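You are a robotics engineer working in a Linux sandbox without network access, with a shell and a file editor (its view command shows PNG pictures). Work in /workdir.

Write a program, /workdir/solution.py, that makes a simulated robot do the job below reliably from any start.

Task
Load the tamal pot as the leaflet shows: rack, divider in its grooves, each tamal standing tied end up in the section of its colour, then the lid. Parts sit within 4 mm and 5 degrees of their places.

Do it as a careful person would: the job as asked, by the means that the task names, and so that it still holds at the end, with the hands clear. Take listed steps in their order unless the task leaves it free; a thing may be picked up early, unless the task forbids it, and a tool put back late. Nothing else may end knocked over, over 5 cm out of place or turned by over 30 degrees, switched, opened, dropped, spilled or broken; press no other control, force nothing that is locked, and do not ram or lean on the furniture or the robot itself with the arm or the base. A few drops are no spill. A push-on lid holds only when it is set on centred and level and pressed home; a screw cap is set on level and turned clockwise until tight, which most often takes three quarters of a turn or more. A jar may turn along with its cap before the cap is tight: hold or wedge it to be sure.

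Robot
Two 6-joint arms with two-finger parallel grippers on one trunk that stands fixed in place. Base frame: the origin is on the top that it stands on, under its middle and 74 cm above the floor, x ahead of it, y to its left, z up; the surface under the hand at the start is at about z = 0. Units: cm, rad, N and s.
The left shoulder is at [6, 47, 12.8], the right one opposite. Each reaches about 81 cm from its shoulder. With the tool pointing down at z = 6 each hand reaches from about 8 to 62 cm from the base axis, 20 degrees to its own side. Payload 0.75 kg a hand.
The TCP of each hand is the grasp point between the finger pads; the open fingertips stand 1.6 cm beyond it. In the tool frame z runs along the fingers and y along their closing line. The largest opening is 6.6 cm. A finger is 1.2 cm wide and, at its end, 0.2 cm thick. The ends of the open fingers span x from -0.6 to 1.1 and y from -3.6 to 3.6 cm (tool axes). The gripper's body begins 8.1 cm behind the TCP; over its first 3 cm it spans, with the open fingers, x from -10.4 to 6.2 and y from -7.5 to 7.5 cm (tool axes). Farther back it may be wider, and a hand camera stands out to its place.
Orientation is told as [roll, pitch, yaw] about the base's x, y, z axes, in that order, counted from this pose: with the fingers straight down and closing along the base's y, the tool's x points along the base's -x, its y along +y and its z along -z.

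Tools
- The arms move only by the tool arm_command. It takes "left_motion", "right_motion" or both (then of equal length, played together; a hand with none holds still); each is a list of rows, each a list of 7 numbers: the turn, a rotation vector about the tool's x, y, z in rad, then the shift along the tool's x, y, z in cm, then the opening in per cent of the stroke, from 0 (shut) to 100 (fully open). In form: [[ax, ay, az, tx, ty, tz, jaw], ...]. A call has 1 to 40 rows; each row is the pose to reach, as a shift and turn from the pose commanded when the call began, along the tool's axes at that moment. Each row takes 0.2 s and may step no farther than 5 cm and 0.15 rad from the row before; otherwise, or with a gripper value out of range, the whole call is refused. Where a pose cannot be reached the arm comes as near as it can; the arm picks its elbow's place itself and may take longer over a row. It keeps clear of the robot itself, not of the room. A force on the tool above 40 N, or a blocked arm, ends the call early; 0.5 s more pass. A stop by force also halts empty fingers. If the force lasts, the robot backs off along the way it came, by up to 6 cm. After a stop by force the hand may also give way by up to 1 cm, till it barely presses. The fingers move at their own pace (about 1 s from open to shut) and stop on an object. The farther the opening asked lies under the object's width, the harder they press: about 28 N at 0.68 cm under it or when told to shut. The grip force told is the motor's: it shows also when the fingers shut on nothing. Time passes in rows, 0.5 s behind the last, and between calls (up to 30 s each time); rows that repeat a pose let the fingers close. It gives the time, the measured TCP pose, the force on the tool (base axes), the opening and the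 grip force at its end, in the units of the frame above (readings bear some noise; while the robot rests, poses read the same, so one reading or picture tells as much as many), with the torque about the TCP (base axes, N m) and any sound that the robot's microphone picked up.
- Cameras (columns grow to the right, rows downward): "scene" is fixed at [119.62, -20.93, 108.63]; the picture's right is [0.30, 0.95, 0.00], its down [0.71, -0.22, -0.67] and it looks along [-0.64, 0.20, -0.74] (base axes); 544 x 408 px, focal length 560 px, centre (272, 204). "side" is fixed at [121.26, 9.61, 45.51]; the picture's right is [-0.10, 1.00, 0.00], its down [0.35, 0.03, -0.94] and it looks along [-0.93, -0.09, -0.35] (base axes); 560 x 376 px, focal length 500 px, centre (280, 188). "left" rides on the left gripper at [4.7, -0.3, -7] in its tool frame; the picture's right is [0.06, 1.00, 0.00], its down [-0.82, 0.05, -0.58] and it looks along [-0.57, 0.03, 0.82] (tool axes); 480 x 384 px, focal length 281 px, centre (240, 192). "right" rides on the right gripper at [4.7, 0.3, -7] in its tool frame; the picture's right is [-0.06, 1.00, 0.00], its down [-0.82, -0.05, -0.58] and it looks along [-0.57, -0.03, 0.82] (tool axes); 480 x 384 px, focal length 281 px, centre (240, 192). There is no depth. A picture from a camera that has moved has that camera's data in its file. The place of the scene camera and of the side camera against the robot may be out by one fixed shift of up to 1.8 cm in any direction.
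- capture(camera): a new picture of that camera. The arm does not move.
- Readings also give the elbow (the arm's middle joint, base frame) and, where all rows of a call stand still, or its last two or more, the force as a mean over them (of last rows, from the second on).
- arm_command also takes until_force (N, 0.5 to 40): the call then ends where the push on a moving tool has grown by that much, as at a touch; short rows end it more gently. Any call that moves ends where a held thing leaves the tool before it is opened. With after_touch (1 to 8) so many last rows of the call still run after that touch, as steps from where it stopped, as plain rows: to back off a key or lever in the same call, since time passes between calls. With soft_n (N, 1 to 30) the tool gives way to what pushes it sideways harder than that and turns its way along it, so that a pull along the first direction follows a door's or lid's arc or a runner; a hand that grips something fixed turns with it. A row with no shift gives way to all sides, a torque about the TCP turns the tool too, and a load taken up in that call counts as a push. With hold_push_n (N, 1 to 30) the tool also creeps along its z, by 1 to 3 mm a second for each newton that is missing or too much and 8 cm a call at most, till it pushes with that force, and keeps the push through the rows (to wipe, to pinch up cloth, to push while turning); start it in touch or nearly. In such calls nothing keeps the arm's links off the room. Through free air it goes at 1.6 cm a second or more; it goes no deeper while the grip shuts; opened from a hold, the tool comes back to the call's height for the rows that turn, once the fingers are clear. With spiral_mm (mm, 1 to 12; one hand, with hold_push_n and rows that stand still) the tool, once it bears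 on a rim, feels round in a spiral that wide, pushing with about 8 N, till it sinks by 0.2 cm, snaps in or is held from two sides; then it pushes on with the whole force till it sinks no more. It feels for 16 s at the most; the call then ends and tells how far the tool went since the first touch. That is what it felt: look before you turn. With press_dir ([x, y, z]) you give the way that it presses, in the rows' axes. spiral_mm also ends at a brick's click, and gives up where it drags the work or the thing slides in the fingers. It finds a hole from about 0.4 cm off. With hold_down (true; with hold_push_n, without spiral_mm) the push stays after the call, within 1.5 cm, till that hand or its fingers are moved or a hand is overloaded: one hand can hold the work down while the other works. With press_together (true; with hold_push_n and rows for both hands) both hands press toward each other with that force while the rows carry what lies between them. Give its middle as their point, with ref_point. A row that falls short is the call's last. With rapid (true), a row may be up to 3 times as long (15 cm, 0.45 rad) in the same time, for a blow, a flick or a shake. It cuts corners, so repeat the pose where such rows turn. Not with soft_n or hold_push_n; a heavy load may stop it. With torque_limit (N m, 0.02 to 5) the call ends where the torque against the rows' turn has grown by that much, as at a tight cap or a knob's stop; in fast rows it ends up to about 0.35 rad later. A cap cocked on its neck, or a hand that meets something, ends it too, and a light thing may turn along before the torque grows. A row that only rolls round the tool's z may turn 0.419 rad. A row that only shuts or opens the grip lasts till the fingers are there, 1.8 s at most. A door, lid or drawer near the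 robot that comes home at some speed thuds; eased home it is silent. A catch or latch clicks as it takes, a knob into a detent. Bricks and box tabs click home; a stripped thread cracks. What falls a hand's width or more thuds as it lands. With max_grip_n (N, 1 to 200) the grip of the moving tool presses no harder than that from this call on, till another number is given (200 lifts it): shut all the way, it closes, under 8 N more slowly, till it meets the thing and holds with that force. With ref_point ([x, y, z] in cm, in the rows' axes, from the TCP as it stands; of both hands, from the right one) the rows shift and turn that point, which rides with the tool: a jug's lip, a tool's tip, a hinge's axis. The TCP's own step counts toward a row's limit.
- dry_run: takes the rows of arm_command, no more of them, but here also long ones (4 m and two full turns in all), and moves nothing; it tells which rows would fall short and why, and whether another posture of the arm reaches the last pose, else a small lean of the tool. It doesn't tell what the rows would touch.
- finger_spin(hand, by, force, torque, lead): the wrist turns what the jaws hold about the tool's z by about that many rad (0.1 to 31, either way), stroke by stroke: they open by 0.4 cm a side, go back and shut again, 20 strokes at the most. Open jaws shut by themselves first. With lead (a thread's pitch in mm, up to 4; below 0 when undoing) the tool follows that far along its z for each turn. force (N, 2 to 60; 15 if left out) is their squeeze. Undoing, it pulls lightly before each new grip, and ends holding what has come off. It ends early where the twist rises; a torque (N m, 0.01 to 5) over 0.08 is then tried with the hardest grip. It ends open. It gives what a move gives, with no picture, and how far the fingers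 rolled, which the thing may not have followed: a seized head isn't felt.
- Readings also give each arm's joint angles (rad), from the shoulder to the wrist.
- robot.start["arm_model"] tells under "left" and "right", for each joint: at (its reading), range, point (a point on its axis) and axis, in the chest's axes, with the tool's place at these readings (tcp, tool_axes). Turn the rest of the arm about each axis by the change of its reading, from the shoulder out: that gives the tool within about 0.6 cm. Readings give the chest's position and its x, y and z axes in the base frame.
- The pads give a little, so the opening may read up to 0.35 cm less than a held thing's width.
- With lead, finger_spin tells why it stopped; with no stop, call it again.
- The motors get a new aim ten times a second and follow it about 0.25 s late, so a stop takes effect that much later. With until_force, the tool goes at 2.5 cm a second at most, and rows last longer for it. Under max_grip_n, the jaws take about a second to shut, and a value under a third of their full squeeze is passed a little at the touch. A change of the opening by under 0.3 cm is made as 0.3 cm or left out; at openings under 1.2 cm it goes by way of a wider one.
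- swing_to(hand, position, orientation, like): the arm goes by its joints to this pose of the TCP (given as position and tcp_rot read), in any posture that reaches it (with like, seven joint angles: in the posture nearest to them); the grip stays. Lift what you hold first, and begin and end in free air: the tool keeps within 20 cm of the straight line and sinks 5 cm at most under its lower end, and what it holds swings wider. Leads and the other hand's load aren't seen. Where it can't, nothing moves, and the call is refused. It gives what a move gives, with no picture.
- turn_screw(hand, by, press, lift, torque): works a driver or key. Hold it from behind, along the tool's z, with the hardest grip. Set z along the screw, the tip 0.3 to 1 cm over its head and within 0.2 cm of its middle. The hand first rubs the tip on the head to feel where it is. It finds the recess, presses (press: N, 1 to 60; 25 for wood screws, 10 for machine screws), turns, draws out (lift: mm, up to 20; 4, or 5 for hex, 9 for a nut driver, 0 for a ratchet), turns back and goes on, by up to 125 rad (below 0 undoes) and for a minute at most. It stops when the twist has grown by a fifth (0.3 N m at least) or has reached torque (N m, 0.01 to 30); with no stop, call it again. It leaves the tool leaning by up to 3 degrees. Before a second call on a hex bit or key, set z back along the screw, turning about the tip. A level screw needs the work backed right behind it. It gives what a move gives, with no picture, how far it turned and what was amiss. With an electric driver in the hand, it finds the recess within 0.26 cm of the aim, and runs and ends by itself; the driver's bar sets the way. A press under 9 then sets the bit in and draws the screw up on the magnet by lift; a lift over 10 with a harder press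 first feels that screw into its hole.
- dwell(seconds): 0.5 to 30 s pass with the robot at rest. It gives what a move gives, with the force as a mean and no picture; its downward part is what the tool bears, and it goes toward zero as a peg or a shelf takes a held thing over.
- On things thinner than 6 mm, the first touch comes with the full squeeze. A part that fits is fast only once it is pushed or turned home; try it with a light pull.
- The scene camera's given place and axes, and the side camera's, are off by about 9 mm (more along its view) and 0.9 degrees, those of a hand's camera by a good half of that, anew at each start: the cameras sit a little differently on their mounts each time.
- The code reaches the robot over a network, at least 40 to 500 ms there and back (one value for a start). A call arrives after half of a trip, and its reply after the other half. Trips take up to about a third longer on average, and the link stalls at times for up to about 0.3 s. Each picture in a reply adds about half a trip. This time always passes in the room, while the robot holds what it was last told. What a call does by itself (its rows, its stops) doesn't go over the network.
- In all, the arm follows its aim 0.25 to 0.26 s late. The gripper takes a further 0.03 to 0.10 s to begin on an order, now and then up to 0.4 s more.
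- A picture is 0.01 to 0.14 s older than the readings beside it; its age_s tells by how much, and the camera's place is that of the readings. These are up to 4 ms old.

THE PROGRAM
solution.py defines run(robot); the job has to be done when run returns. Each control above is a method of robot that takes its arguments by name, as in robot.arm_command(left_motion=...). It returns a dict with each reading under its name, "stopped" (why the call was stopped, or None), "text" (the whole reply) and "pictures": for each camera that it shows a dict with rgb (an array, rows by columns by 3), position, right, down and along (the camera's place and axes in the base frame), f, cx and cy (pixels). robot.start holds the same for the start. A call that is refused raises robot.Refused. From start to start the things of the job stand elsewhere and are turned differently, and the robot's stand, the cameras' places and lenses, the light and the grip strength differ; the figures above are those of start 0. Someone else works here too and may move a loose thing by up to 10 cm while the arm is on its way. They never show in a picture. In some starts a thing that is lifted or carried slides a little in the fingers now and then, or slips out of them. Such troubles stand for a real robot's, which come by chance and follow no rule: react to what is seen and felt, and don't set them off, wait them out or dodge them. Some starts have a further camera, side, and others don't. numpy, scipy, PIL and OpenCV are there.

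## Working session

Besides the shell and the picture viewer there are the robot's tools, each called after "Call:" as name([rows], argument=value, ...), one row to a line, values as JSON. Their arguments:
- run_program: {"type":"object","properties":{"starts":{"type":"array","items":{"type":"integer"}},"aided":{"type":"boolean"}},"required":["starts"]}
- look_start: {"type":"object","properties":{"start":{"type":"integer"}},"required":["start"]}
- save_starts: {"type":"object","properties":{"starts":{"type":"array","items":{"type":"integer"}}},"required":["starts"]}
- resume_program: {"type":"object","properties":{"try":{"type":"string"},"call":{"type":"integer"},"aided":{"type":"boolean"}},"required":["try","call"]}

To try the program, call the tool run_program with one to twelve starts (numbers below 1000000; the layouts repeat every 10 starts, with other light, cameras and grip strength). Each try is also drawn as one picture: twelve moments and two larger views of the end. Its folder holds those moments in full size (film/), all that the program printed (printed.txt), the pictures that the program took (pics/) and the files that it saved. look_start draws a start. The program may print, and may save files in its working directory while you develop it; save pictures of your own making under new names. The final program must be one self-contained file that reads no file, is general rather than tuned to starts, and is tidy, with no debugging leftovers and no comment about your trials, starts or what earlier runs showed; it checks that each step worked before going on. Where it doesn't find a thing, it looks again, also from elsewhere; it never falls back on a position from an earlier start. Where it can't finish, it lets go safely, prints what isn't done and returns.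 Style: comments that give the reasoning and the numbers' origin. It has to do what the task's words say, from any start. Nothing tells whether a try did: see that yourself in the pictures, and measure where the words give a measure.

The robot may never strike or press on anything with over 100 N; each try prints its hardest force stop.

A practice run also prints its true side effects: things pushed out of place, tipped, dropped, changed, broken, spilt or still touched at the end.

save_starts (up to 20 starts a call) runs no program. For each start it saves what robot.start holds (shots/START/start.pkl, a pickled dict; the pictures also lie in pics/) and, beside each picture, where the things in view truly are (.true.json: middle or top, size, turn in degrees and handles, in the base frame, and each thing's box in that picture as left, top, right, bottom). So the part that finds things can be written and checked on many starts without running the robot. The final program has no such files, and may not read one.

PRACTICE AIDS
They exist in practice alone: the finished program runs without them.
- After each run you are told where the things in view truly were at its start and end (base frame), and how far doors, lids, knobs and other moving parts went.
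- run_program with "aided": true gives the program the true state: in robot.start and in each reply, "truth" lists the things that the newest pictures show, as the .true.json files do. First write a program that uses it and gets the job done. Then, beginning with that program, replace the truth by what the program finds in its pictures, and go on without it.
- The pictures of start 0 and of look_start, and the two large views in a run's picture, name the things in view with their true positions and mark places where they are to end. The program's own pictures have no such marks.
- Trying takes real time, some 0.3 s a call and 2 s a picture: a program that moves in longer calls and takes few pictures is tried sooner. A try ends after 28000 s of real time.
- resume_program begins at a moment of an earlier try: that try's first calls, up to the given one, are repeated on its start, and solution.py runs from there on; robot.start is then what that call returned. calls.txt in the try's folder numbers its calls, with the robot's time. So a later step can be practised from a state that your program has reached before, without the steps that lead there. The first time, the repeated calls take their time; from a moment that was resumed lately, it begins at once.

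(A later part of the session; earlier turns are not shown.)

Call:
run_program(starts=[2,3,7,9,4,6], aided=true)

```text
start 2: the program ran to its end; ended at 911 s after 497 calls; force stops 0; side effects: none; picture: runs/028_start2/film.png
truly, at the start (base frame, cm): steaming rack middle [42.8, -18.0, 7.5], turned 135.0 degrees; pot divider middle [50.2, 3.2, 5.8], turned -165.0 degrees; green tamal middle [13.4, 19.1, 6.4], turned 135.0 degrees; green tamal middle [22.6, 19.8, 6.4], turned 135.0 degrees; green tamal middle [4.2, 18.4, 6.4], turned 135.0 degrees; red tamal middle [14.1, 28.3, 6.4], turned 135.0 degrees; red tamal middle [12.7, 9.9, 6.4], turned 135.0 degrees; red tamal middle [17.7, 14.8, 6.4], turned 135.0 degrees; pink tamal middle [18.4, 24.0, 6.4], turned 135.0 degrees; pink tamal middle [9.2, 23.3, 6.4], turned 135.0 degrees; pink tamal middle [8.5, 14.1, 6.4], turned 135.0 degrees; domed lid middle [62.8, -16.8, 5.0], turned 135.0 degrees; tamal pot middle [28.0, -1.1, 7.0], turned 135.0 degrees; tamal work board middle [36.4, -0.4, 1.5], turned 135.0 degrees; leaflet middle [22.0, -28.2, 14.4], turned 119.0 degrees
truly, at the end (base frame, cm): steaming rack middle [28.1, -1.1, 7.9], turned 136.0 degrees; pot divider middle [26.0, -0.5, 8.8], turned -105.0 degrees; green tamal middle [22.3, -1.9, 9.4], turned -135.0 degrees; green tamal middle [27.2, -6.7, 9.4], turned -134.0 degrees; green tamal middle [25.5, -4.2, 9.4], turned 56.0 degrees; red tamal middle [32.0, -1.7, 9.4], turned 158.0 degrees; red tamal middle [33.5, 1.1, 9.4], turned -13.0 degrees; red tamal middle [31.8, -5.7, 9.4], turned 166.0 degrees; pink tamal middle [30.1, 4.3, 9.4], turned -71.0 degrees; pink tamal middle [27.0, 2.7, 9.4], turned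 -74.0 degrees; pink tamal middle [23.5, 2.1, 9.4], turned 106.0 degrees; domed lid middle [28.0, -1.0, 15.6], turned 135.0 degrees; leaflet middle [20.7, -28.3, 14.2], turned 119.0 degrees; tamal pot middle [28.0, -1.1, 7.0], turned 135.0 degrees; tamal work board middle [36.4, -0.4, 1.5], turned 135.0 degrees
40 Beginning anew: the rack is no longer where it was.
162 STOP stopped in row 8 (left hand): the held thing left the tool
163 Beginning anew: the left arm was stopped in row 8 (left hand): the held thing left the tool.
282 STOP stopped in row 9 (left hand): the held thing left the tool
283 Beginning anew: the left arm was stopped in row 9 (left hand): the held thing left the tool.
393 STOP stopped in row 7 (left hand): the held thing left the tool
394 Beginning anew: the left arm was stopped in row 7 (left hand): the held thing left the tool.
497 The pot is loaded and closed.
497 calls 497 cpu 162

start 3: the program ran to its end; ended at 1868 s after 846 calls; force stops 0; side effects: none; picture: runs/028_start3/film.png
truly, at the start (base frame, cm): steaming rack middle [42.8, -18.0, 7.5], turned 135.0 degrees; pot divider middle [50.2, 3.2, 5.8], turned -165.0 degrees; green tamal middle [13.4, 19.1, 6.4], turned 135.0 degrees; green tamal middle [22.6, 19.8, 6.4], turned 135.0 degrees; green tamal middle [4.2, 18.4, 6.4], turned 135.0 degrees; red tamal middle [14.1, 28.3, 6.4], turned 135.0 degrees; red tamal middle [12.7, 9.9, 6.4], turned 135.0 degrees; red tamal middle [17.7, 14.8, 6.4], turned 135.0 degrees; pink tamal middle [18.4, 24.0, 6.4], turned 135.0 degrees; pink tamal middle [9.2, 23.3, 6.4], turned 135.0 degrees; pink tamal middle [8.5, 14.1, 6.4], turned 135.0 degrees; domed lid middle [62.8, -16.8, 5.0], turned 135.0 degrees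; tamal pot middle [27.9, -1.1, 7.0], turned 135.0 degrees; tamal work board middle [36.4, -0.4, 1.5], turned 135.0 degrees; leaflet middle [20.9, -26.9, 13.9], turned 121.0 degrees
truly, at the end (base frame, cm): steaming rack middle [27.9, -1.1, 7.9], turned 134.0 degrees; pot divider middle [25.8, -0.6, 8.8], turned -105.0 degrees; green tamal middle [21.7, -1.8, 9.4], turned 74.0 degrees; green tamal middle [27.2, -7.0, 9.4], turned -136.0 degrees; green tamal middle [25.1, -3.9, 9.4], turned -136.0 degrees; red tamal middle [33.3, 0.9, 9.4], turned 162.0 degrees; red tamal middle [31.8, -2.1, 9.4], turned 163.0 degrees; red tamal middle [31.7, -5.8, 9.4], turned 165.0 degrees; pink tamal middle [30.0, 4.2, 9.4], turned -80.0 degrees; pink tamal middle [26.8, 2.5, 9.4], turned -75.0 degrees; pink tamal middle [6.7, 13.6, 6.3], turned 129.0 degrees; domed lid middle [62.8, -16.8, 5.0], turned 135.0 degrees; leaflet middle [20.4, -27.0, 13.9], turned 121.0 degrees; tamal pot middle [27.9, -1.1, 7.0], turned 135.0 degrees; tamal work board middle [36.4, -0.4, 1.5], turned 135.0 degrees
233 Beginning anew: the green tamal doesn't go in.
300 Beginning anew: the green tamal doesn't go in.
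333 Beginning anew: the left arm finds no free way.
397 Beginning anew: the right arm finds no free way.
631 Beginning anew: the pink tamal is no longer where it was.
652 Beginning anew: the fingers didn't close on the pink tamal.
676 Beginning anew: the fingers didn't close on the pink tamal.
699 Beginning anew: the fingers didn't close on the pink tamal.
720 Beginning anew: the fingers didn't close on the pink tamal.
741 Beginning anew: the fingers didn't close on the pink tamal.
757 Beginning anew: the pink tamal is no longer where it was.
772 Beginning anew: the pink tamal is no longer where it was.
787 Beginning anew: the pink tamal is no longer where it was.
806 Beginning anew: the fingers didn't close on the pink tamal.
817 Beginning anew: no arm can take the pink tamal.
827 Beginning anew: no arm can take the pink tamal.
836 Beginning anew: no arm can take the pink tamal.
845 Beginning anew: no arm can take the pink tamal.
846 Not in place: pink tamal, lid.
846 calls 846 cpu 366

start 7: the program ran to its end; ended at 851 s after 434 calls; force stops 0; side effects: none; picture: runs/028_start7/film.png
truly, at the start (base frame, cm): steaming rack middle [42.8, -18.0, 7.5], turned 135.0 degrees; pot divider middle [50.2, 3.2, 5.8], turned -165.0 degrees; green tamal middle [13.4, 19.1, 6.4], turned 135.0 degrees; green tamal middle [22.6, 19.8, 6.4], turned 135.0 degrees; green tamal middle [4.2, 18.4, 6.4], turned 135.0 degrees; red tamal middle [14.1, 28.3, 6.4], turned 135.0 degrees; red tamal middle [12.7, 9.9, 6.4], turned 135.0 degrees; red tamal middle [17.7, 14.8, 6.4], turned 135.0 degrees; pink tamal middle [18.4, 24.0, 6.4], turned 135.0 degrees; pink tamal middle [9.2, 23.3, 6.4], turned 135.0 degrees; pink tamal middle [8.5, 14.1,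 6.4], turned 135.0 degrees; domed lid middle [62.8, -16.8, 5.0], turned 135.0 degrees; tamal work board middle [36.4, -0.4, 1.5], turned 135.0 degrees; tamal pot middle [27.9, -1.1, 7.0], turned 135.0 degrees; leaflet middle [17.0, -26.7, 13.3], turned 130.0 degrees
truly, at the end (base frame, cm): steaming rack middle [27.8, -1.1, 7.9], turned 134.0 degrees; pot divider middle [29.3, 0.5, 8.8], turned 135.0 degrees; green tamal middle [22.2, -1.9, 9.4], turned 45.0 degrees; green tamal middle [26.8, -6.7, 9.4], turned -138.0 degrees; green tamal middle [25.0, -3.6, 9.4], turned 45.0 degrees; red tamal middle [31.9, -2.0, 9.4], turned 174.0 degrees; red tamal middle [33.4, 1.2, 9.4], turned -15.0 degrees; red tamal middle [31.6, -5.6, 9.4], turned 166.0 degrees; pink tamal middle [29.9, 4.2, 9.4], turned -75.0 degrees; pink tamal middle [26.8, 2.6, 9.4], turned -76.0 degrees; pink tamal middle [23.6, 2.6, 9.4], turned 105.0 degrees; domed lid middle [27.8, -1.1, 15.6], turned 136.0 degrees; leaflet middle [17.0, -26.7, 13.3], turned 130.0 degrees; tamal pot middle [27.8, -1.1, 7.0], turned 135.0 degrees; tamal work board middle [36.4, -0.4, 1.5], turned 135.0 degrees
434 The pot is loaded and closed.
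434 calls 434 cpu 122

start 9: the program ran to its end; ended at 1201 s after 514 calls; force stops 0; side effects: none; picture: runs/028_start9/film.png
truly, at the start (base frame, cm): steaming rack middle [42.8, -18.0, 7.5], turned 135.0 degrees; pot divider middle [50.2, 3.2, 5.8], turned -165.0 degrees; green tamal middle [13.4, 19.1, 6.4], turned 135.0 degrees; green tamal middle [22.6, 19.8, 6.4], turned 135.0 degrees; green tamal middle [4.2, 18.4, 6.4], turned 135.0 degrees; red tamal middle [14.1, 28.3, 6.4], turned 135.0 degrees; red tamal middle [12.7, 9.9, 6.4], turned 135.0 degrees; red tamal middle [17.7, 14.8, 6.4], turned 135.0 degrees; pink tamal middle [18.4, 24.0, 6.4], turned 135.0 degrees; pink tamal middle [9.2, 23.3, 6.4], turned 135.0 degrees; pink tamal middle [8.5, 14.1, 6.4], turned 135.0 degrees; domed lid middle [62.8, -16.8, 5.0], turned 135.0 degrees; tamal pot middle [27.9, -1.1, 7.0], turned 135.0 degrees; tamal work board middle [36.4, -0.4, 1.5], turned 135.0 degrees; leaflet middle [18.8, -20.7, 13.3], turned 137.0 degrees
truly, at the end (base frame, cm): steaming rack middle [27.9, -1.2, 7.9], turned 135.0 degrees; pot divider middle [25.9, -0.5, 8.8], turned -105.0 degrees; green tamal middle [22.3, -2.2, 9.4], turned 46.0 degrees; green tamal middle [25.3, -4.3, 9.4], turned -138.0 degrees; green tamal middle [27.2, -7.2, 9.4], turned 45.0 degrees; red tamal middle [31.7, -2.0, 9.4], turned 164.0 degrees; red tamal middle [33.3, 1.1, 9.4], turned 164.0 degrees; red tamal middle [31.7, -5.5, 9.4], turned 168.0 degrees; pink tamal middle [30.0, 4.2, 9.4], turned -76.0 degrees; pink tamal middle [26.9, 2.4, 9.4], turned -76.0 degrees; pink tamal middle [23.7, 2.4, 9.4], turned 104.0 degrees; domed lid middle [27.9, -1.2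, 15.6], turned 136.0 degrees; leaflet middle [18.8, -20.7, 13.3], turned 137.0 degrees; tamal pot middle [27.9, -1.2, 7.0], turned 135.0 degrees; tamal work board middle [36.4, -0.4, 1.5], turned 135.0 degrees
169 Beginning anew: the green tamal has slid too far to be carried.
514 The pot is loaded and closed.
514 calls 514 cpu 165

start 4: the program ran to its end; ended at 1151 s after 578 calls; force stops 0; side effects: none; picture: runs/028_start4/film.png
truly, at the start (base frame, cm): steaming rack middle [42.8, -18.0, 7.5], turned 135.0 degrees; pot divider middle [50.2, 3.2, 5.8], turned -165.0 degrees; green tamal middle [13.4, 19.1, 6.4], turned 135.0 degrees; green tamal middle [22.6, 19.8, 6.4], turned 135.0 degrees; green tamal middle [4.2, 18.4, 6.4], turned 135.0 degrees; red tamal middle [14.1, 28.3, 6.4], turned 135.0 degrees; red tamal middle [12.7, 9.9, 6.4], turned 135.0 degrees; red tamal middle [17.7, 14.8, 6.4], turned 135.0 degrees; pink tamal middle [18.4, 24.0, 6.4], turned 135.0 degrees; pink tamal middle [9.2, 23.3, 6.4], turned 135.0 degrees; pink tamal middle [8.5, 14.1, 6.4], turned 135.0 degrees; domed lid middle [62.8, -16.8, 5.0], turned 135.0 degrees; tamal pot middle [27.9, -1.1, 7.0], turned 135.0 degrees; tamal work board middle [36.4, -0.4, 1.5], turned 135.0 degrees; leaflet middle [24.4, -30.6, 13.3], turned 132.0 degrees
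truly, at the end (base frame, cm): steaming rack middle [28.0, -1.4, 7.9], turned 136.0 degrees; pot divider middle [29.5, 0.1, 8.8], turned 135.0 degrees; green tamal middle [22.4, -2.0, 9.4], turned 45.0 degrees; green tamal middle [27.2, -7.0, 9.4], turned -136.0 degrees; green tamal middle [25.1, -4.0, 9.4], turned 46.0 degrees; red tamal middle [33.1, 0.5, 9.4], turned 158.0 degrees; red tamal middle [31.9, -2.2, 9.4], turned 165.0 degrees; red tamal middle [31.5, -5.8, 9.4], turned 165.0 degrees; pink tamal middle [30.0, 4.1, 9.4], turned -74.0 degrees; pink tamal middle [27.0, 2.5, 9.4], turned -75.0 degrees; pink tamal middle [23.4, 1.9, 9.4], turned 106.0 degrees; domed lid middle [28.0, -1.4, 15.6], turned 135.0 degrees; leaflet middle [24.4, -30.6, 13.3], turned 132.0 degrees; tamal pot middle [28.0, -1.3, 7.0], turned 135.0 degrees; tamal work board middle [36.4, -0.4, 1.5], turned 135.0 degrees
314 Beginning anew: the red tamal doesn't go in.
373 Beginning anew: the red tamal doesn't go in.
578 The pot is loaded and closed.
578 calls 578 cpu 162

start 6: the program ran to its end; ended at 893 s after 464 calls; force stops 0; side effects: none; picture: runs/028_start6/film.png
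truly, at the start (base frame, cm): steaming rack middle [42.8, -18.0, 7.5], turned 135.0 degrees; pot divider middle [50.2, 3.2, 5.8], turned -165.0 degrees; green tamal middle [13.4, 19.1, 6.4], turned 135.0 degrees; green tamal middle [22.6, 19.8, 6.4], turned 135.0 degrees; green tamal middle [4.2, 18.4, 6.4], turned 135.0 degrees; red tamal middle [14.1, 28.3, 6.4], turned 135.0 degrees; red tamal middle [12.7, 9.9, 6.4], turned 135.0 degrees; red tamal middle [17.7, 14.8, 6.4], turned 135.0 degrees; pink tamal middle [18.4, 24.0, 6.4], turned 135.0 degrees; pink tamal middle [9.2, 23.3, 6.4], turned 135.0 degrees; pink tamal middle [8.5, 14.1, 6.4], turned 135.0 degrees; domed lid middle [62.8, -16.8, 5.0], turned 135.0 degrees; tamal pot middle [27.9, -1.1, 7.0], turned 135.0 degrees; tamal work board middle [36.4, -0.4, 1.5], turned 135.0 degrees; leaflet middle [15.1, -27.8, 13.3], turned 146.0 degrees
truly, at the end (base frame, cm): steaming rack middle [27.9, -1.2, 7.9], turned 135.0 degrees; pot divider middle [25.8, -0.6, 8.8], turned -105.0 degrees; green tamal middle [22.3, -2.1, 9.4], turned 45.0 degrees; green tamal middle [27.0, -6.8, 9.4], turned -135.0 degrees; green tamal middle [25.0, -3.8, 9.4], turned 45.0 degrees; red tamal middle [31.9, -2.0, 9.4], turned 165.0 degrees; red tamal middle [33.4, 0.9, 9.4], turned 164.0 degrees; red tamal middle [31.5, -5.7, 9.4], turned 164.0 degrees; pink tamal middle [26.8, 2.5, 9.4], turned -74.0 degrees; pink tamal middle [29.9, 4.2, 9.4], turned -75.0 degrees; pink tamal middle [23.6, 2.3, 9.4], turned 105.0 degrees; domed lid middle [27.9, -1.2, 15.6], turned 136.0 degrees; leaflet middle [15.1, -27.8, 13.3], turned 146.0 degrees; tamal pot middle [27.9, -1.1, 7.0], turned 135.0 degrees; tamal work board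 middle [36.4, -0.4, 1.5], turned 135.0 degrees
464 The pot is loaded and closed.
464 calls 464 cpu 135
```

View /workdir/runs/028_start7/film.png

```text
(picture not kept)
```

```bash
cd /workdir && cat dev/pr.sh && cat src/p4_sight.py
```

```text
#!/bin/sh
# pr.sh RUN from to : compact log
f=$(ls -d /workdir/runs/$1* | head -1)
awk -v a=${2:-0} -v b=${3:-99999} '{ if ($1 ~ /^[0-9]+$/) n=$1; if (n>=a && n<=b) print }' $f/notes.txt | sed -E 's/\|see d[0-9.]* sc[0-9.]* +(pot|rack) sh0.[6-9][0-9]* su[0-4][0-9.]* +//g; s/\|glance [a-z]+ 0.[5-9][0-9]* //g; s/(divider|rack|lid|[a-z]+ tamal) sh/sh/g; s/Beginning anew: //; s/  +/ /g' | grep -vE '^[0-9]+ *$' | cut -c1-${W:-260}


# ---------------------------------------------------------------- pictures

def sample(image, at):
    """Bilinear samples at pixel places (..., n, 2)."""
    at = np.asarray(at, np.float32)
    flat = at.reshape(-1, at.shape[-2], 2)
    values = cv2.remap(image, flat[..., 0], flat[..., 1], cv2.INTER_LINEAR, borderMode=cv2.BORDER_REPLICATE)
    return values.reshape(*at.shape[:-1], -1)


def blur(image, sigma):
    return cv2.GaussianBlur(image, (0, 0), sigma)


def step_strength(slope, kind):
    """How much a slope of (grey, blush, warmth) along the outward normal looks like that kind of step."""
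    if kind == ANY:
        return norm(slope)
    channel, sign = {DARK: (0, 1), BRIGHT: (0, -1), REDDISH: (1, -1), GREENISH: (1, 1)}[kind]
    return sign * slope[..., channel]


Still = collections.namedtuple("Still", "pose")


class Picture:
    # Grey; blush, which is about zero on steel and on wood whatever the light's cast, above zero on
    # red and pink and below on green; and warmth, which tells wood from steel.
    CHANNELS = np.array([[0.33, 0.34, 0.33], [0.85, -1.35, 0.5], [0.7, 0.0, -0.7]], np.float32)
    FAINT = 0.008       # the least slope per pixel that is not grain, with mid grey at 0.5

    def __init__(self, data, camera, fingers=None):
        self.camera, self.fingers = camera, fingers
        self.f, self.centre = data["f"], np.array([data["cx"], data["cy"]]) - 0.5
        self.rgb = data["rgb"].astype(np.float32) / 255
        self.size = np.array(self.rgb.shape[1::-1])
        self.channels = blur(self.rgb @ self.CHANNELS.T, 0.6) * np.float32(0.75 / np.percentile(self.rgb, 90))
        self.maps = {}

    def still(self):
        """Keep the picture good for searches after its camera has moved on."""
        self.clear(self.centre)
        self.camera = Still(self.camera.pose)
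        return self

    def pixels(self, seen):
        """Pixel places of points in the camera's own frame."""
        return self.f * seen[..., :2] / np.maximum(seen[..., 2:], 0.3) + self.centre

    def project(self, points):
        return self.pixels(self.camera.pose.inverse()(points))

    def clear(self, at, margin=4):
        """Which pixel places lie in the picture and off the fingers."""
        if "clear" not in self.maps:
            free = np.zeros(self.size[::-1], np.uint8)
            free[1:-1, 1:-1] = 1
            for solid in self.fingers.solids() if self.fingers else ():
                hull = cv2.convexHull(self.pixels(self.camera.local.inverse()(solid)).astype(np.int32))
                cv2.fillConvexPoly(free, hull, 0)
            self.maps["clear"] = cv2.erode(free, np.ones((2 * margin + 1,) * 2, np.uint8)) > 0
        return self.maps["clear"][self.cells(at)]

    def cells(self, at):
        column, row = np.moveaxis(np.clip(np.rint(at), 0, self.size - 1).astype(int), -1, 0)
        return row, column

    def husk(self, number):
        """From 0 to 1: how much each pixel has that husk's colour. Ratios of channels don't change with shade."""
        if ("husk", number) not in self.maps:
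            logs = np.log(blur(self.rgb, 1.0) + 0.02)
            blush, warmth = logs @ self.CHANNELS[1], logs[..., 0] - logs[..., 2]
            # Typical blush and warmth: green -0.36 and 0.5, red 0.6 and 1.2, pink 0.28 and 0.4, wood 0 and 0.5.
            margin = (np.minimum(-0.17 - blush, warmth / 2), np.minimum(blush - 0.25, (warmth - 0.78) / 2),
                      np.minimum(blush - 0.12, (0.78 - warmth) / 2))[number]
            self.maps["husk", number] = np.clip(0.5 + margin / 0.12, 0, 1)
        return self.maps["husk", number]

    def moved(self, image, way):
        """The image as it is that many pixels away from each pixel."""
        return cv2.warpAffine(image, np.float32([[1, 0, -way[0]], [0, 1, -way[1]]]), self.size)

    def darkness(self, radius):
        """How much darker each pixel is than all that surrounds it at a little over that radius."""
        size = 2 * int(np.ceil(1.3 * radius + 1.5)) + 1
        if ("dark", size) not in self.maps:
            grey = blur(self.channels[..., 0], max(0.5, 0.3 * radius))
            around = cv2.morphologyEx(grey, cv2.MORPH_CLOSE, cv2.getStructuringElement(cv2.MORPH_ELLIPSE, (size, size)))
            self.maps["dark", size] = 1 - grey / (around + 1e-3)
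        return self.maps["dark", size]

    def likeness(self, kind, direction, slack):
        """From 0 to 255: an outline of that kind, with its normal in that sixteenth, passes within slack pixels."""
        if kind >= HUSK and (direction or slack):
            return self.likeness(kind, 0, 0)
        if (kind, direction, slack) not in self.maps:
            if "slopes" not in self.maps:
                soft = blur(self.channels, 0.7)
                self.maps["slopes"] = [cv2.Sobel(soft, -1, *d, scale=0.125) for d in ((1, 0), (0, 1))]
            c, s = heading(direction * 22.5)[:2].astype(np.float32)
            dx, dy = self.maps["slopes"]
            if kind >= HUSK:
                match = self.husk(kind - HUSK)
            elif kind == DOT:
                match = np.clip(self.darkness(direction) / 0.3, 0, 1)
            elif kind == LINE:
                sides = [self.moved(self.channels[..., 0], (k * c, k * s)) for k in (-2.5, 2.5)]
                ends = [self.moved(self.channels[..., 0], (-k * s, k * c)) for k in (-1.5, 1.5)]
                match = np.clip((np.minimum(*ends) - np.maximum(*sides)) / 0.05, 0, 1)
            elif kind >= HUSK_EDGE:
                inside, outside = (self.moved(self.husk(kind - HUSK_EDGE), (k * c, k * s)) for k in (-2.5, 1.5))
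                match = inside * (1 - outside)
            else:
                across, along = step_strength(c * dx + s * dy, kind), step_strength(c * dy - s * dx, kind)
                match = np.maximum(across, 0) ** 2 / (across ** 2 + 6 * along ** 2 + (1.5 * self.FAINT) ** 2)
            self.maps[kind, direction, slack] = cv2.dilate((255 * match + 0.5).astype(np.uint8), np.ones((2 * slack + 1,) * 2, np.uint8))
        return self.maps[kind, direction, slack]

    def find_edges(self, at, normals, kinds, reach):
        """For each place, the offset along its normal to the best edge of its kind, and that edge's strength."""
        offsets = np.arange(-reach - 2.5, reach + 2.6, 0.5)
        line = at[:, None] + offsets[None, :, None] * normals[:, None]
        beside = normals[:, None, ::-1] * [1, -1]
        profile = sum(sample(self.channels, line + k * beside) for k in (-1.5, 0, 1.5)) / 3
        slope = (profile[:, 7:-3] - profile[:, 3:-7]) / 2
        strength = np.zeros(slope.shape[:2])
        for kind in set(kinds):
            if kind == LINE:
                grey = profile[kinds == kind, :, 0]
                middle, left, right = grey[:, 5:-5], grey[:, :-10], grey[:, 10:]
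                strength[kinds == kind] = (middle - (left + right) / 2) / 2 * (middle > np.maximum(left, right))
            elif kind >= HUSK_EDGE:
                # A bright background bleeds into the husk's colour, so the step tells the edge's place.
                husk = sample(self.husk(kind - HUSK_EDGE), line[kinds == kind])[..., 0]
                leaves = husk[:, :-10] * (1 - 0.7 * husk[:, 8:-2])
                strength[kinds == kind] = (norm(slope[kinds == kind]) + self.FAINT) * leaves
            else:
                strength[kinds == kind] = step_strength(slope[kinds == kind], kind)
        offsets = offsets[6:-6]
        before, peak, after = strength[:, :-2], strength[:, 1:-1], strength[:, 2:]
        # Of several edges, a nearer one may be fainter.
        merit = np.where((peak >= before) & (peak > after), peak, 0) * np.exp(-(offsets / reach) ** 2)
        best = np.arange(len(at)), merit.argmax(axis=1)
        between = 0.25 * (before[best] - after[best]) / np.minimum(before[best] - 2 * peak[best] + after[best], -1e-9)
        return offsets[best[1]] + between, np.where(merit[best] > 0, peak[best], 0)

    def find_dots(self, at, radius):
        """The middle of the dark spot at each place, and how dark it is."""
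        darkness = self.darkness(np.median(radius))
        steps = np.linspace(-1, 1, 11)
        disc = np.array([p for p in itertools.product(steps, steps) if np.hypot(*p) <= 1])
        window = disc * (1.2 * radius + 2)[:, None, None]
        for _ in range(4):
            values = sample(darkness, at[:, None] + window)[..., 0]
            depth = values.max(axis=1)
            weight = np.maximum(values - 0.35 * depth[:, None], 0) + 1e-9
            at = at + np.einsum("nk,nkc->nc", weight, window) / weight.sum(axis=1)[:, None]
        return at, depth


class Sight:
    """Finds things in pictures by their outlines, and feeds what it measures to the belief."""
    HOLE = 0.35         # radius of the rack's holes, and about that of the hub's bore

    def __init__(self, belief, things, arms):
        self.belief, self.things, self.arms = belief, things, arms

    def hidden(self, picture, thing, points):
        """Which points lie behind the other things or behind an arm."""
        eye, hidden = picture.camera.pose.t, np.zeros(len(points), bool)
        for other in self.things:
            if other is not thing:
                into = other.pose.inverse()
                hidden |= other.hides(into(eye), into(points))
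        for arm in self.arms:
            if arm.fingers is not picture.fingers:
                hidden |= passes(eye, points, arm.balls(arm.hand.q, arm.hand.gap) * [1, 1, 1, 0.85])
        return hidden

    def visible(self, picture, thing, pose):
        """The part of the thing's outline, at that pose, which nothing known hides."""
        eye = pose.inverse()(picture.camera.pose.t)
        outline = thing.outline(eye)
        return outline.keep(~thing.hides(eye, outline.points) & ~self.hidden(picture, thing, pose(outline.points)))

    @staticmethod
    def drawn(picture, outline, pose):
        """The outline's pixel places, outward normals and depths."""
        seen = picture.camera.pose.inverse() @ pose
        points = seen(outline.points)
        at = picture.pixels(points)
        along = unit(picture.pixels(seen(outline.points + 0.01 * unit(outline.tangents))) - at)
        normals = along[:, ::-1] * [1, -1]
        outward = picture.pixels(seen(outline.points + 0.01 * outline.outward)) - at
        return at, normals * np.where(np.sum(normals * outward, axis=1) < 0, -1, 1)[:, None], points[:, 2]

    def scores(self, picture, thing, pose, shifts, slack):
        """How well the outline matches at each shift of that pose, from 0 to 1."""
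        outline = self.visible(picture, thing, pose)
        if not len(outline.points):
            return np.zeros(len(shifts))
        _, normals, depth = self.drawn(picture, outline, pose)
        slack = max(slack, min(3, int(thing.ROUGH * picture.f / max(np.median(depth), 1))))
        at = picture.project(pose(outline.points)[:, None] + shifts)
        clear = np.ones(at.shape[:2], bool) if thing is picture.fingers else picture.clear(at)
        rows, columns = picture.cells(at)
        directions = np.rint(np.degrees(np.arctan2(normals[:, 1], normals[:, 0])) / 22.5).astype(int)
        directions %= np.where(np.isin(outline.kind, (ANY, LINE)), 8, 16)
        sizes = np.clip(np.rint(self.HOLE * picture.f / np.maximum(depth, 1)), 1, 12).astype(int)
        directions = np.where(outline.kind < DOT, directions, sizes)
        match = np.zeros(clear.shape)
        for kind, direction in set(zip(outline.kind, directions)):
            i = (outline.kind == kind) & (directions == direction)
            match[i] = picture.likeness(kind, direction, slack)[rows[i], columns[i]] * clear[i] / 255
        # A few points that match by chance must not beat a whole outline.
        edge = outline.kind < HUSK
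        score = match[edge].sum(axis=0) / (clear[edge].sum(axis=0) + 0.15 * edge.sum() + 8)
        return score if edge.all() else score * (match[~edge].sum(axis=0) + 0.5) / (clear[~edge].sum(axis=0) + 1)

    def search(self, picture, thing, pose, reach, swing=0.0, coarse=False, taken=()):
        """The best match within reach (cm) and swing (degrees) of a standing pose: (score, pose)."""
        per_pixel = norm(pose.t - picture.camera.pose.t) / picture.f
        while True:
            slack = int(np.clip(np.ceil(reach / per_pixel / 25), 1, 4)) + (coarse and thing.SYMMETRY == 360)
            step = 1.5 * slack * per_pixel
            line = np.arange(-np.ceil(reach / step), np.ceil(reach / step) + 1) * step
            shifts = np.array([(x, y, 0) for x in line for y in line if np.hypot(x, y) <= reach + step])
            turn_step = np.degrees(1.3 * step / thing.SPAN)
            yaws = np.linspace(-swing, swing, 2 * int(np.ceil(swing / turn_step)) + 1)
            poses = [Pose(turn_z(yaw) @ pose.R, pose.t) for yaw in yaws]
            table = np.array([self.scores(picture, thing, p, shifts, slack) for p in poses])
            for other in taken:
                table[:, norm((pose.t + shifts - other.pose.t)[:, :2]) < thing.GIRTH + other.GIRTH] = 0
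            # Slack makes the top flat; its middle is the answer.
            i, j = np.unravel_index(table.argmax(), table.shape)
            near = (table >= 0.97 * table[i, j]) & (norm(shifts - shifts[j]) < 2.5 * step) \
                & (np.abs(np.arange(len(yaws)) - i) <= 2)[:, None]
            rows, columns = np.nonzero(near)
            pose = Pose(turn_z(yaws[rows].mean()) @ pose.R, pose.t + shifts[columns].mean(axis=0))
            if slack == 1 or coarse:
                return table[i, j], pose
            reach, swing = 3 * step, min(swing, 2 * turn_step)

    def scan(self, picture, thing, centre, reach, yaw=0.0, count=3):
        """The best separate matches of a standing thing anywhere within reach of a place, best first."""
        eye = picture.camera.pose.t
        tile = min(reach, 0.11 * norm(centre - eye) + 2)
        line = np.arange(-np.ceil(reach / tile), np.ceil(reach / tile) + 1) * 1.4 * tile
        places = np.array([(centre[0] + x, centre[1] + y, thing.GROUND) for x in line for y in line
                           if np.hypot(x, y) < reach + 0.3 * tile])
        at = picture.project(places + 4 * UP)
        edge = 0.7 * picture.f * tile / norm(places - eye)[:, None]
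        in_view = np.all((at > -edge) & (at < picture.size + edge), axis=1)
        taken = [other for other in self.things if other is not thing]
        found = [self.search(picture, thing, Pose(turn_z(yaw), place), tile, thing.SYMMETRY / 2, True, taken) for place in places[in_view]]
        found = sorted(found, key=lambda match: -match[0])[:2 * count]
        found = [self.search(picture, thing, pose, 0.15 * tile, min(thing.SYMMETRY, 60 / thing.SPAN), taken=taken)
                 for _, pose in found]
        best = []
        for score, pose in sorted(found, key=lambda match: -match[0]):
            if all(norm(pose.t - other.t) > 3 for _, other in best):
                best.append((score, pose))
        return best[:count]

    def best(self, pictures, thing, poses, shifts, slack, cost=0.0):
        """The best match in all pictures of one of the poses at one of the shifts: (score, pose).

        The cost, by pose and shift, decides between matches that are nearly as good.
        """
        table = np.mean([[self.scores(picture, thing, pose, shifts, slack) for pose in poses] for picture in pictures], axis=0)
        i, j = np.unravel_index((table * (1 - cost)).argmax(), table.shape)
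        return table[i, j], poses[i].shifted(shifts[j])

    def climb(self, pictures, thing, pose, slack):
        """Shift and turn a pose about its middle, in steps that suit the slack, as long as the match improves."""
        step = 0.15 * slack
        shifts = step * grid(*[range(-2, 3)] * 3)
        for _ in range(6):
            axes = pose.R.T[:2 + (thing.SPAN > 1 and thing.SYMMETRY > 0)]
            poses = [pose] + [pose.swung(axis * step / max(3.5, thing.SPAN), pose(thing.HEIGHT / 2 * UP)) for axis in (*axes, *-axes)]
            cost = 0.002 * (norm(shifts) / step + (np.arange(len(poses)) > 0)[:, None])
            before, (score, pose) = pose, self.best(pictures, thing, poses, shifts, slack, cost)
            if np.allclose(pose.t, before.t):
                break
        return score, pose

    def husk_poses(self, pictures, tamal, centre, reach):
        """Rough poses for a tamal in any attitude: along the space that all pictures show in its colour."""
        line, heights = np.arange(-reach, reach, 0.5), np.arange(0.5, 18, 0.5)
        cells = grid(centre[0] + line, centre[1] + line, heights)
        husk = np.array([picture.husk(tamal.number)[picture.cells(picture.project(cells))] > 0.5 for picture in pictures])
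        some = np.flatnonzero(husk.sum(axis=0) >= 2)
        # A picture tells nothing of a cell that is hidden, or that lies before a known tamal of that colour.
        known = np.reshape([(*other.pose(z * UP), 2.2) for other in self.things for z in range(1, 11)
                            if other.name == tamal.name], (-1, 4))
        tells = np.array([picture.clear(picture.project(cells[some])) & ~self.hidden(picture, tamal, cells[some])
                          & ~passes(picture.camera.pose.t, cells[some], known, beyond=True) for picture in pictures])
        solid = np.zeros(len(cells), bool)
        solid[some] = (tells.sum(axis=0) >= 2) & np.all(husk[:, some] | ~tells, axis=0)
        labels = ndimage.label(ndimage.binary_dilation(solid.reshape(len(line), len(line), -1)))[0].ravel() * solid
        sizes = np.bincount(labels)
        for label in [k for k in np.argsort(-sizes) if k and sizes[k] > 25][:3]:
            lump = cells[labels == label]
            middle, longest = lump.mean(axis=0), np.linalg.eigh(np.cov(lump.T))[1][:, -1]
            for axis in (longest, -longest, UP):
                level = heading(bearing(axis) + 90)
                R, top = np.c_[level, np.cross(axis, level), axis], np.percentile((lump - middle) @ axis, 97)
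                # Either all of it shows, or only the tied end.
                yield from (Pose(R, middle - back * axis) for back in (4.5, tamal.HEIGHT - top))

    def fallen_poses(self, pictures, part):
        """Rough poses for a steel part that may have come to lie at any height below where it was last known."""
        last, line = part.pose, np.arange(-6, 6.1, 0.8)
        tilts = [np.radians(tilt) * heading(way) for tilt in (14, 28) for way in range(0, 360, 45)] + [0 * UP]
        for z in np.arange(last.t[2], 0, -1.2):
            level = Pose(turn_z(last.yaw), (*last.t[:2], z))
            poses = [level.swung(tilt, level(part.HEIGHT / 2 * UP)) for tilt in tilts]
            yield self.best(pictures, part, poses, grid(line, line, [0]), 4)[1]

    def hunt(self, pictures, part, centre, reach):
        """The best match of a part in any attitude, in pictures from several sides: (score, pose)."""
        rough = self.husk_poses(pictures, part, centre, reach) if isinstance(part, Tamal) else self.fallen_poses(pictures, part)
        matches = [(0.0, pose) for pose in (part.pose, part.origin, *rough) if pose]
        for slack, keep in ((4, 4), (2, 2), (1, 1)):
            matches = sorted((self.climb(pictures, part, pose, slack) for _, pose in matches), key=lambda match: -match[0])[:keep]
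        return matches[0]

    def measure(self, picture, thing, pose, reach):
        """Pair outline points with what is found within reach (pixels) of them."""
        outline = self.visible(picture, thing, pose)
        at, _, depth = self.drawn(picture, outline.keep(outline.kind < HUSK), pose)
        if thing is picture.fingers:
            outline.keep(np.all((at > 4) & (at < picture.size - 5), axis=1))
        else:
            outline.keep(picture.clear(at) & (depth > 1))
        at, normals, depth = self.drawn(picture, outline, pose)
        edge, dot = outline.kind != DOT, outline.kind == DOT
        found, good = at.copy(), np.zeros(len(at), bool)
        if edge.any():
            offset, strength = picture.find_edges(at[edge], normals[edge], outline.kind[edge], reach)
            found[edge] += offset[:, None] * normals[edge]
            good[edge] = strength > picture.FAINT
        if dot.any():
            found[dot], darkness = picture.find_dots(at[dot], self.HOLE * picture.f / depth[dot])
            good[dot] = darkness > 0.15
        # A dot is measured twice, along both axes of the picture.
        rows = np.r_[np.flatnonzero(good), np.flatnonzero(good & dot)]
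        normals[dot] = [1, 0]
        normals = normals[rows]
        normals[good.sum():] = [0, 1]
        return dict(thing=thing, points=outline.points[rows], found=found[rows], normals=normals,
                    curve=outline.curve[rows], dot=dot[rows], expected=len(at) + dot.sum(),
                    near=np.maximum(1.2, thing.ROUGH * picture.f / depth[rows]))

    def misses(self, picture, pairs):
        """The pixel misses of the pairs, and how each unknown would shrink them."""
        camera, camera_twists = picture.camera.locate()
        pose, twists = pairs["thing"].frame.locate()
        points = pose(pairs["points"])
        seen = camera.inverse()(points)
        normals = pairs["normals"]
        miss = np.sum((pairs["found"] - picture.pixels(seen)) * normals, axis=1)
        way = np.c_[normals, -np.sum(normals * seen[:, :2], axis=1) / seen[:, 2]] * picture.f / seen[:, 2:]
        way = way @ camera.R.T
        return miss, np.c_[np.cross(points, way), way] @ (twists - camera_twists)

    def fit(self, picture, thing, pose):
        """Update the belief from a thing's outline near that pose.

        Gives the share of the outline that matches, and by how many spreads the belief had to move.
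        """
        belief = self.belief
        prior, certainty = belief.x.copy(), np.linalg.inv(belief.P)
        for reach, tolerance in ((5.0, 4.0), (3.0, 1.5), (2.0, 1.0)):
            pairs = self.measure(picture, thing, pose, reach)
            if len(pairs["points"]) < 9:
                return 0.0, 0.0
            for iteration in range(4):
                miss, J = self.misses(picture, pairs)
                # The guess may lie far from the belief, so at first no pair counts as an outlier.
                trust = np.ones(len(miss)) if reach == 5.0 and iteration == 0 else 1 / (1 + (miss / tolerance) ** 2) ** 2
                weight = trust / np.where(pairs["dot"], 0.4, 0.6) ** 2
                A = certainty + J.T @ (weight[:, None] * J)
                b = certainty @ (prior - belief.x) + J.T @ (weight * miss)
                # Blur shifts a whole edge alike, by some 0.4 pixels: many points on it don't average that out.
                for curve in set(pairs["curve"][~pairs["dot"]]):
                    w = weight * (pairs["curve"] == curve)
                    common = 1 / (w.sum() + 1 / 0.4 ** 2)
                    A -= common * np.outer(w @ J, w @ J)
                    b -= common * (w @ J) * (w @ miss)
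                belief.x += np.linalg.solve(A, b)
            pose = thing.pose
        belief.P = np.linalg.inv(A)
        share = np.sum(np.abs(self.misses(picture, pairs)[0]) < pairs["near"]) / (pairs["expected"] + 4)
        return share, np.sqrt((belief.x - prior) @ certainty @ (belief.x - prior))
```

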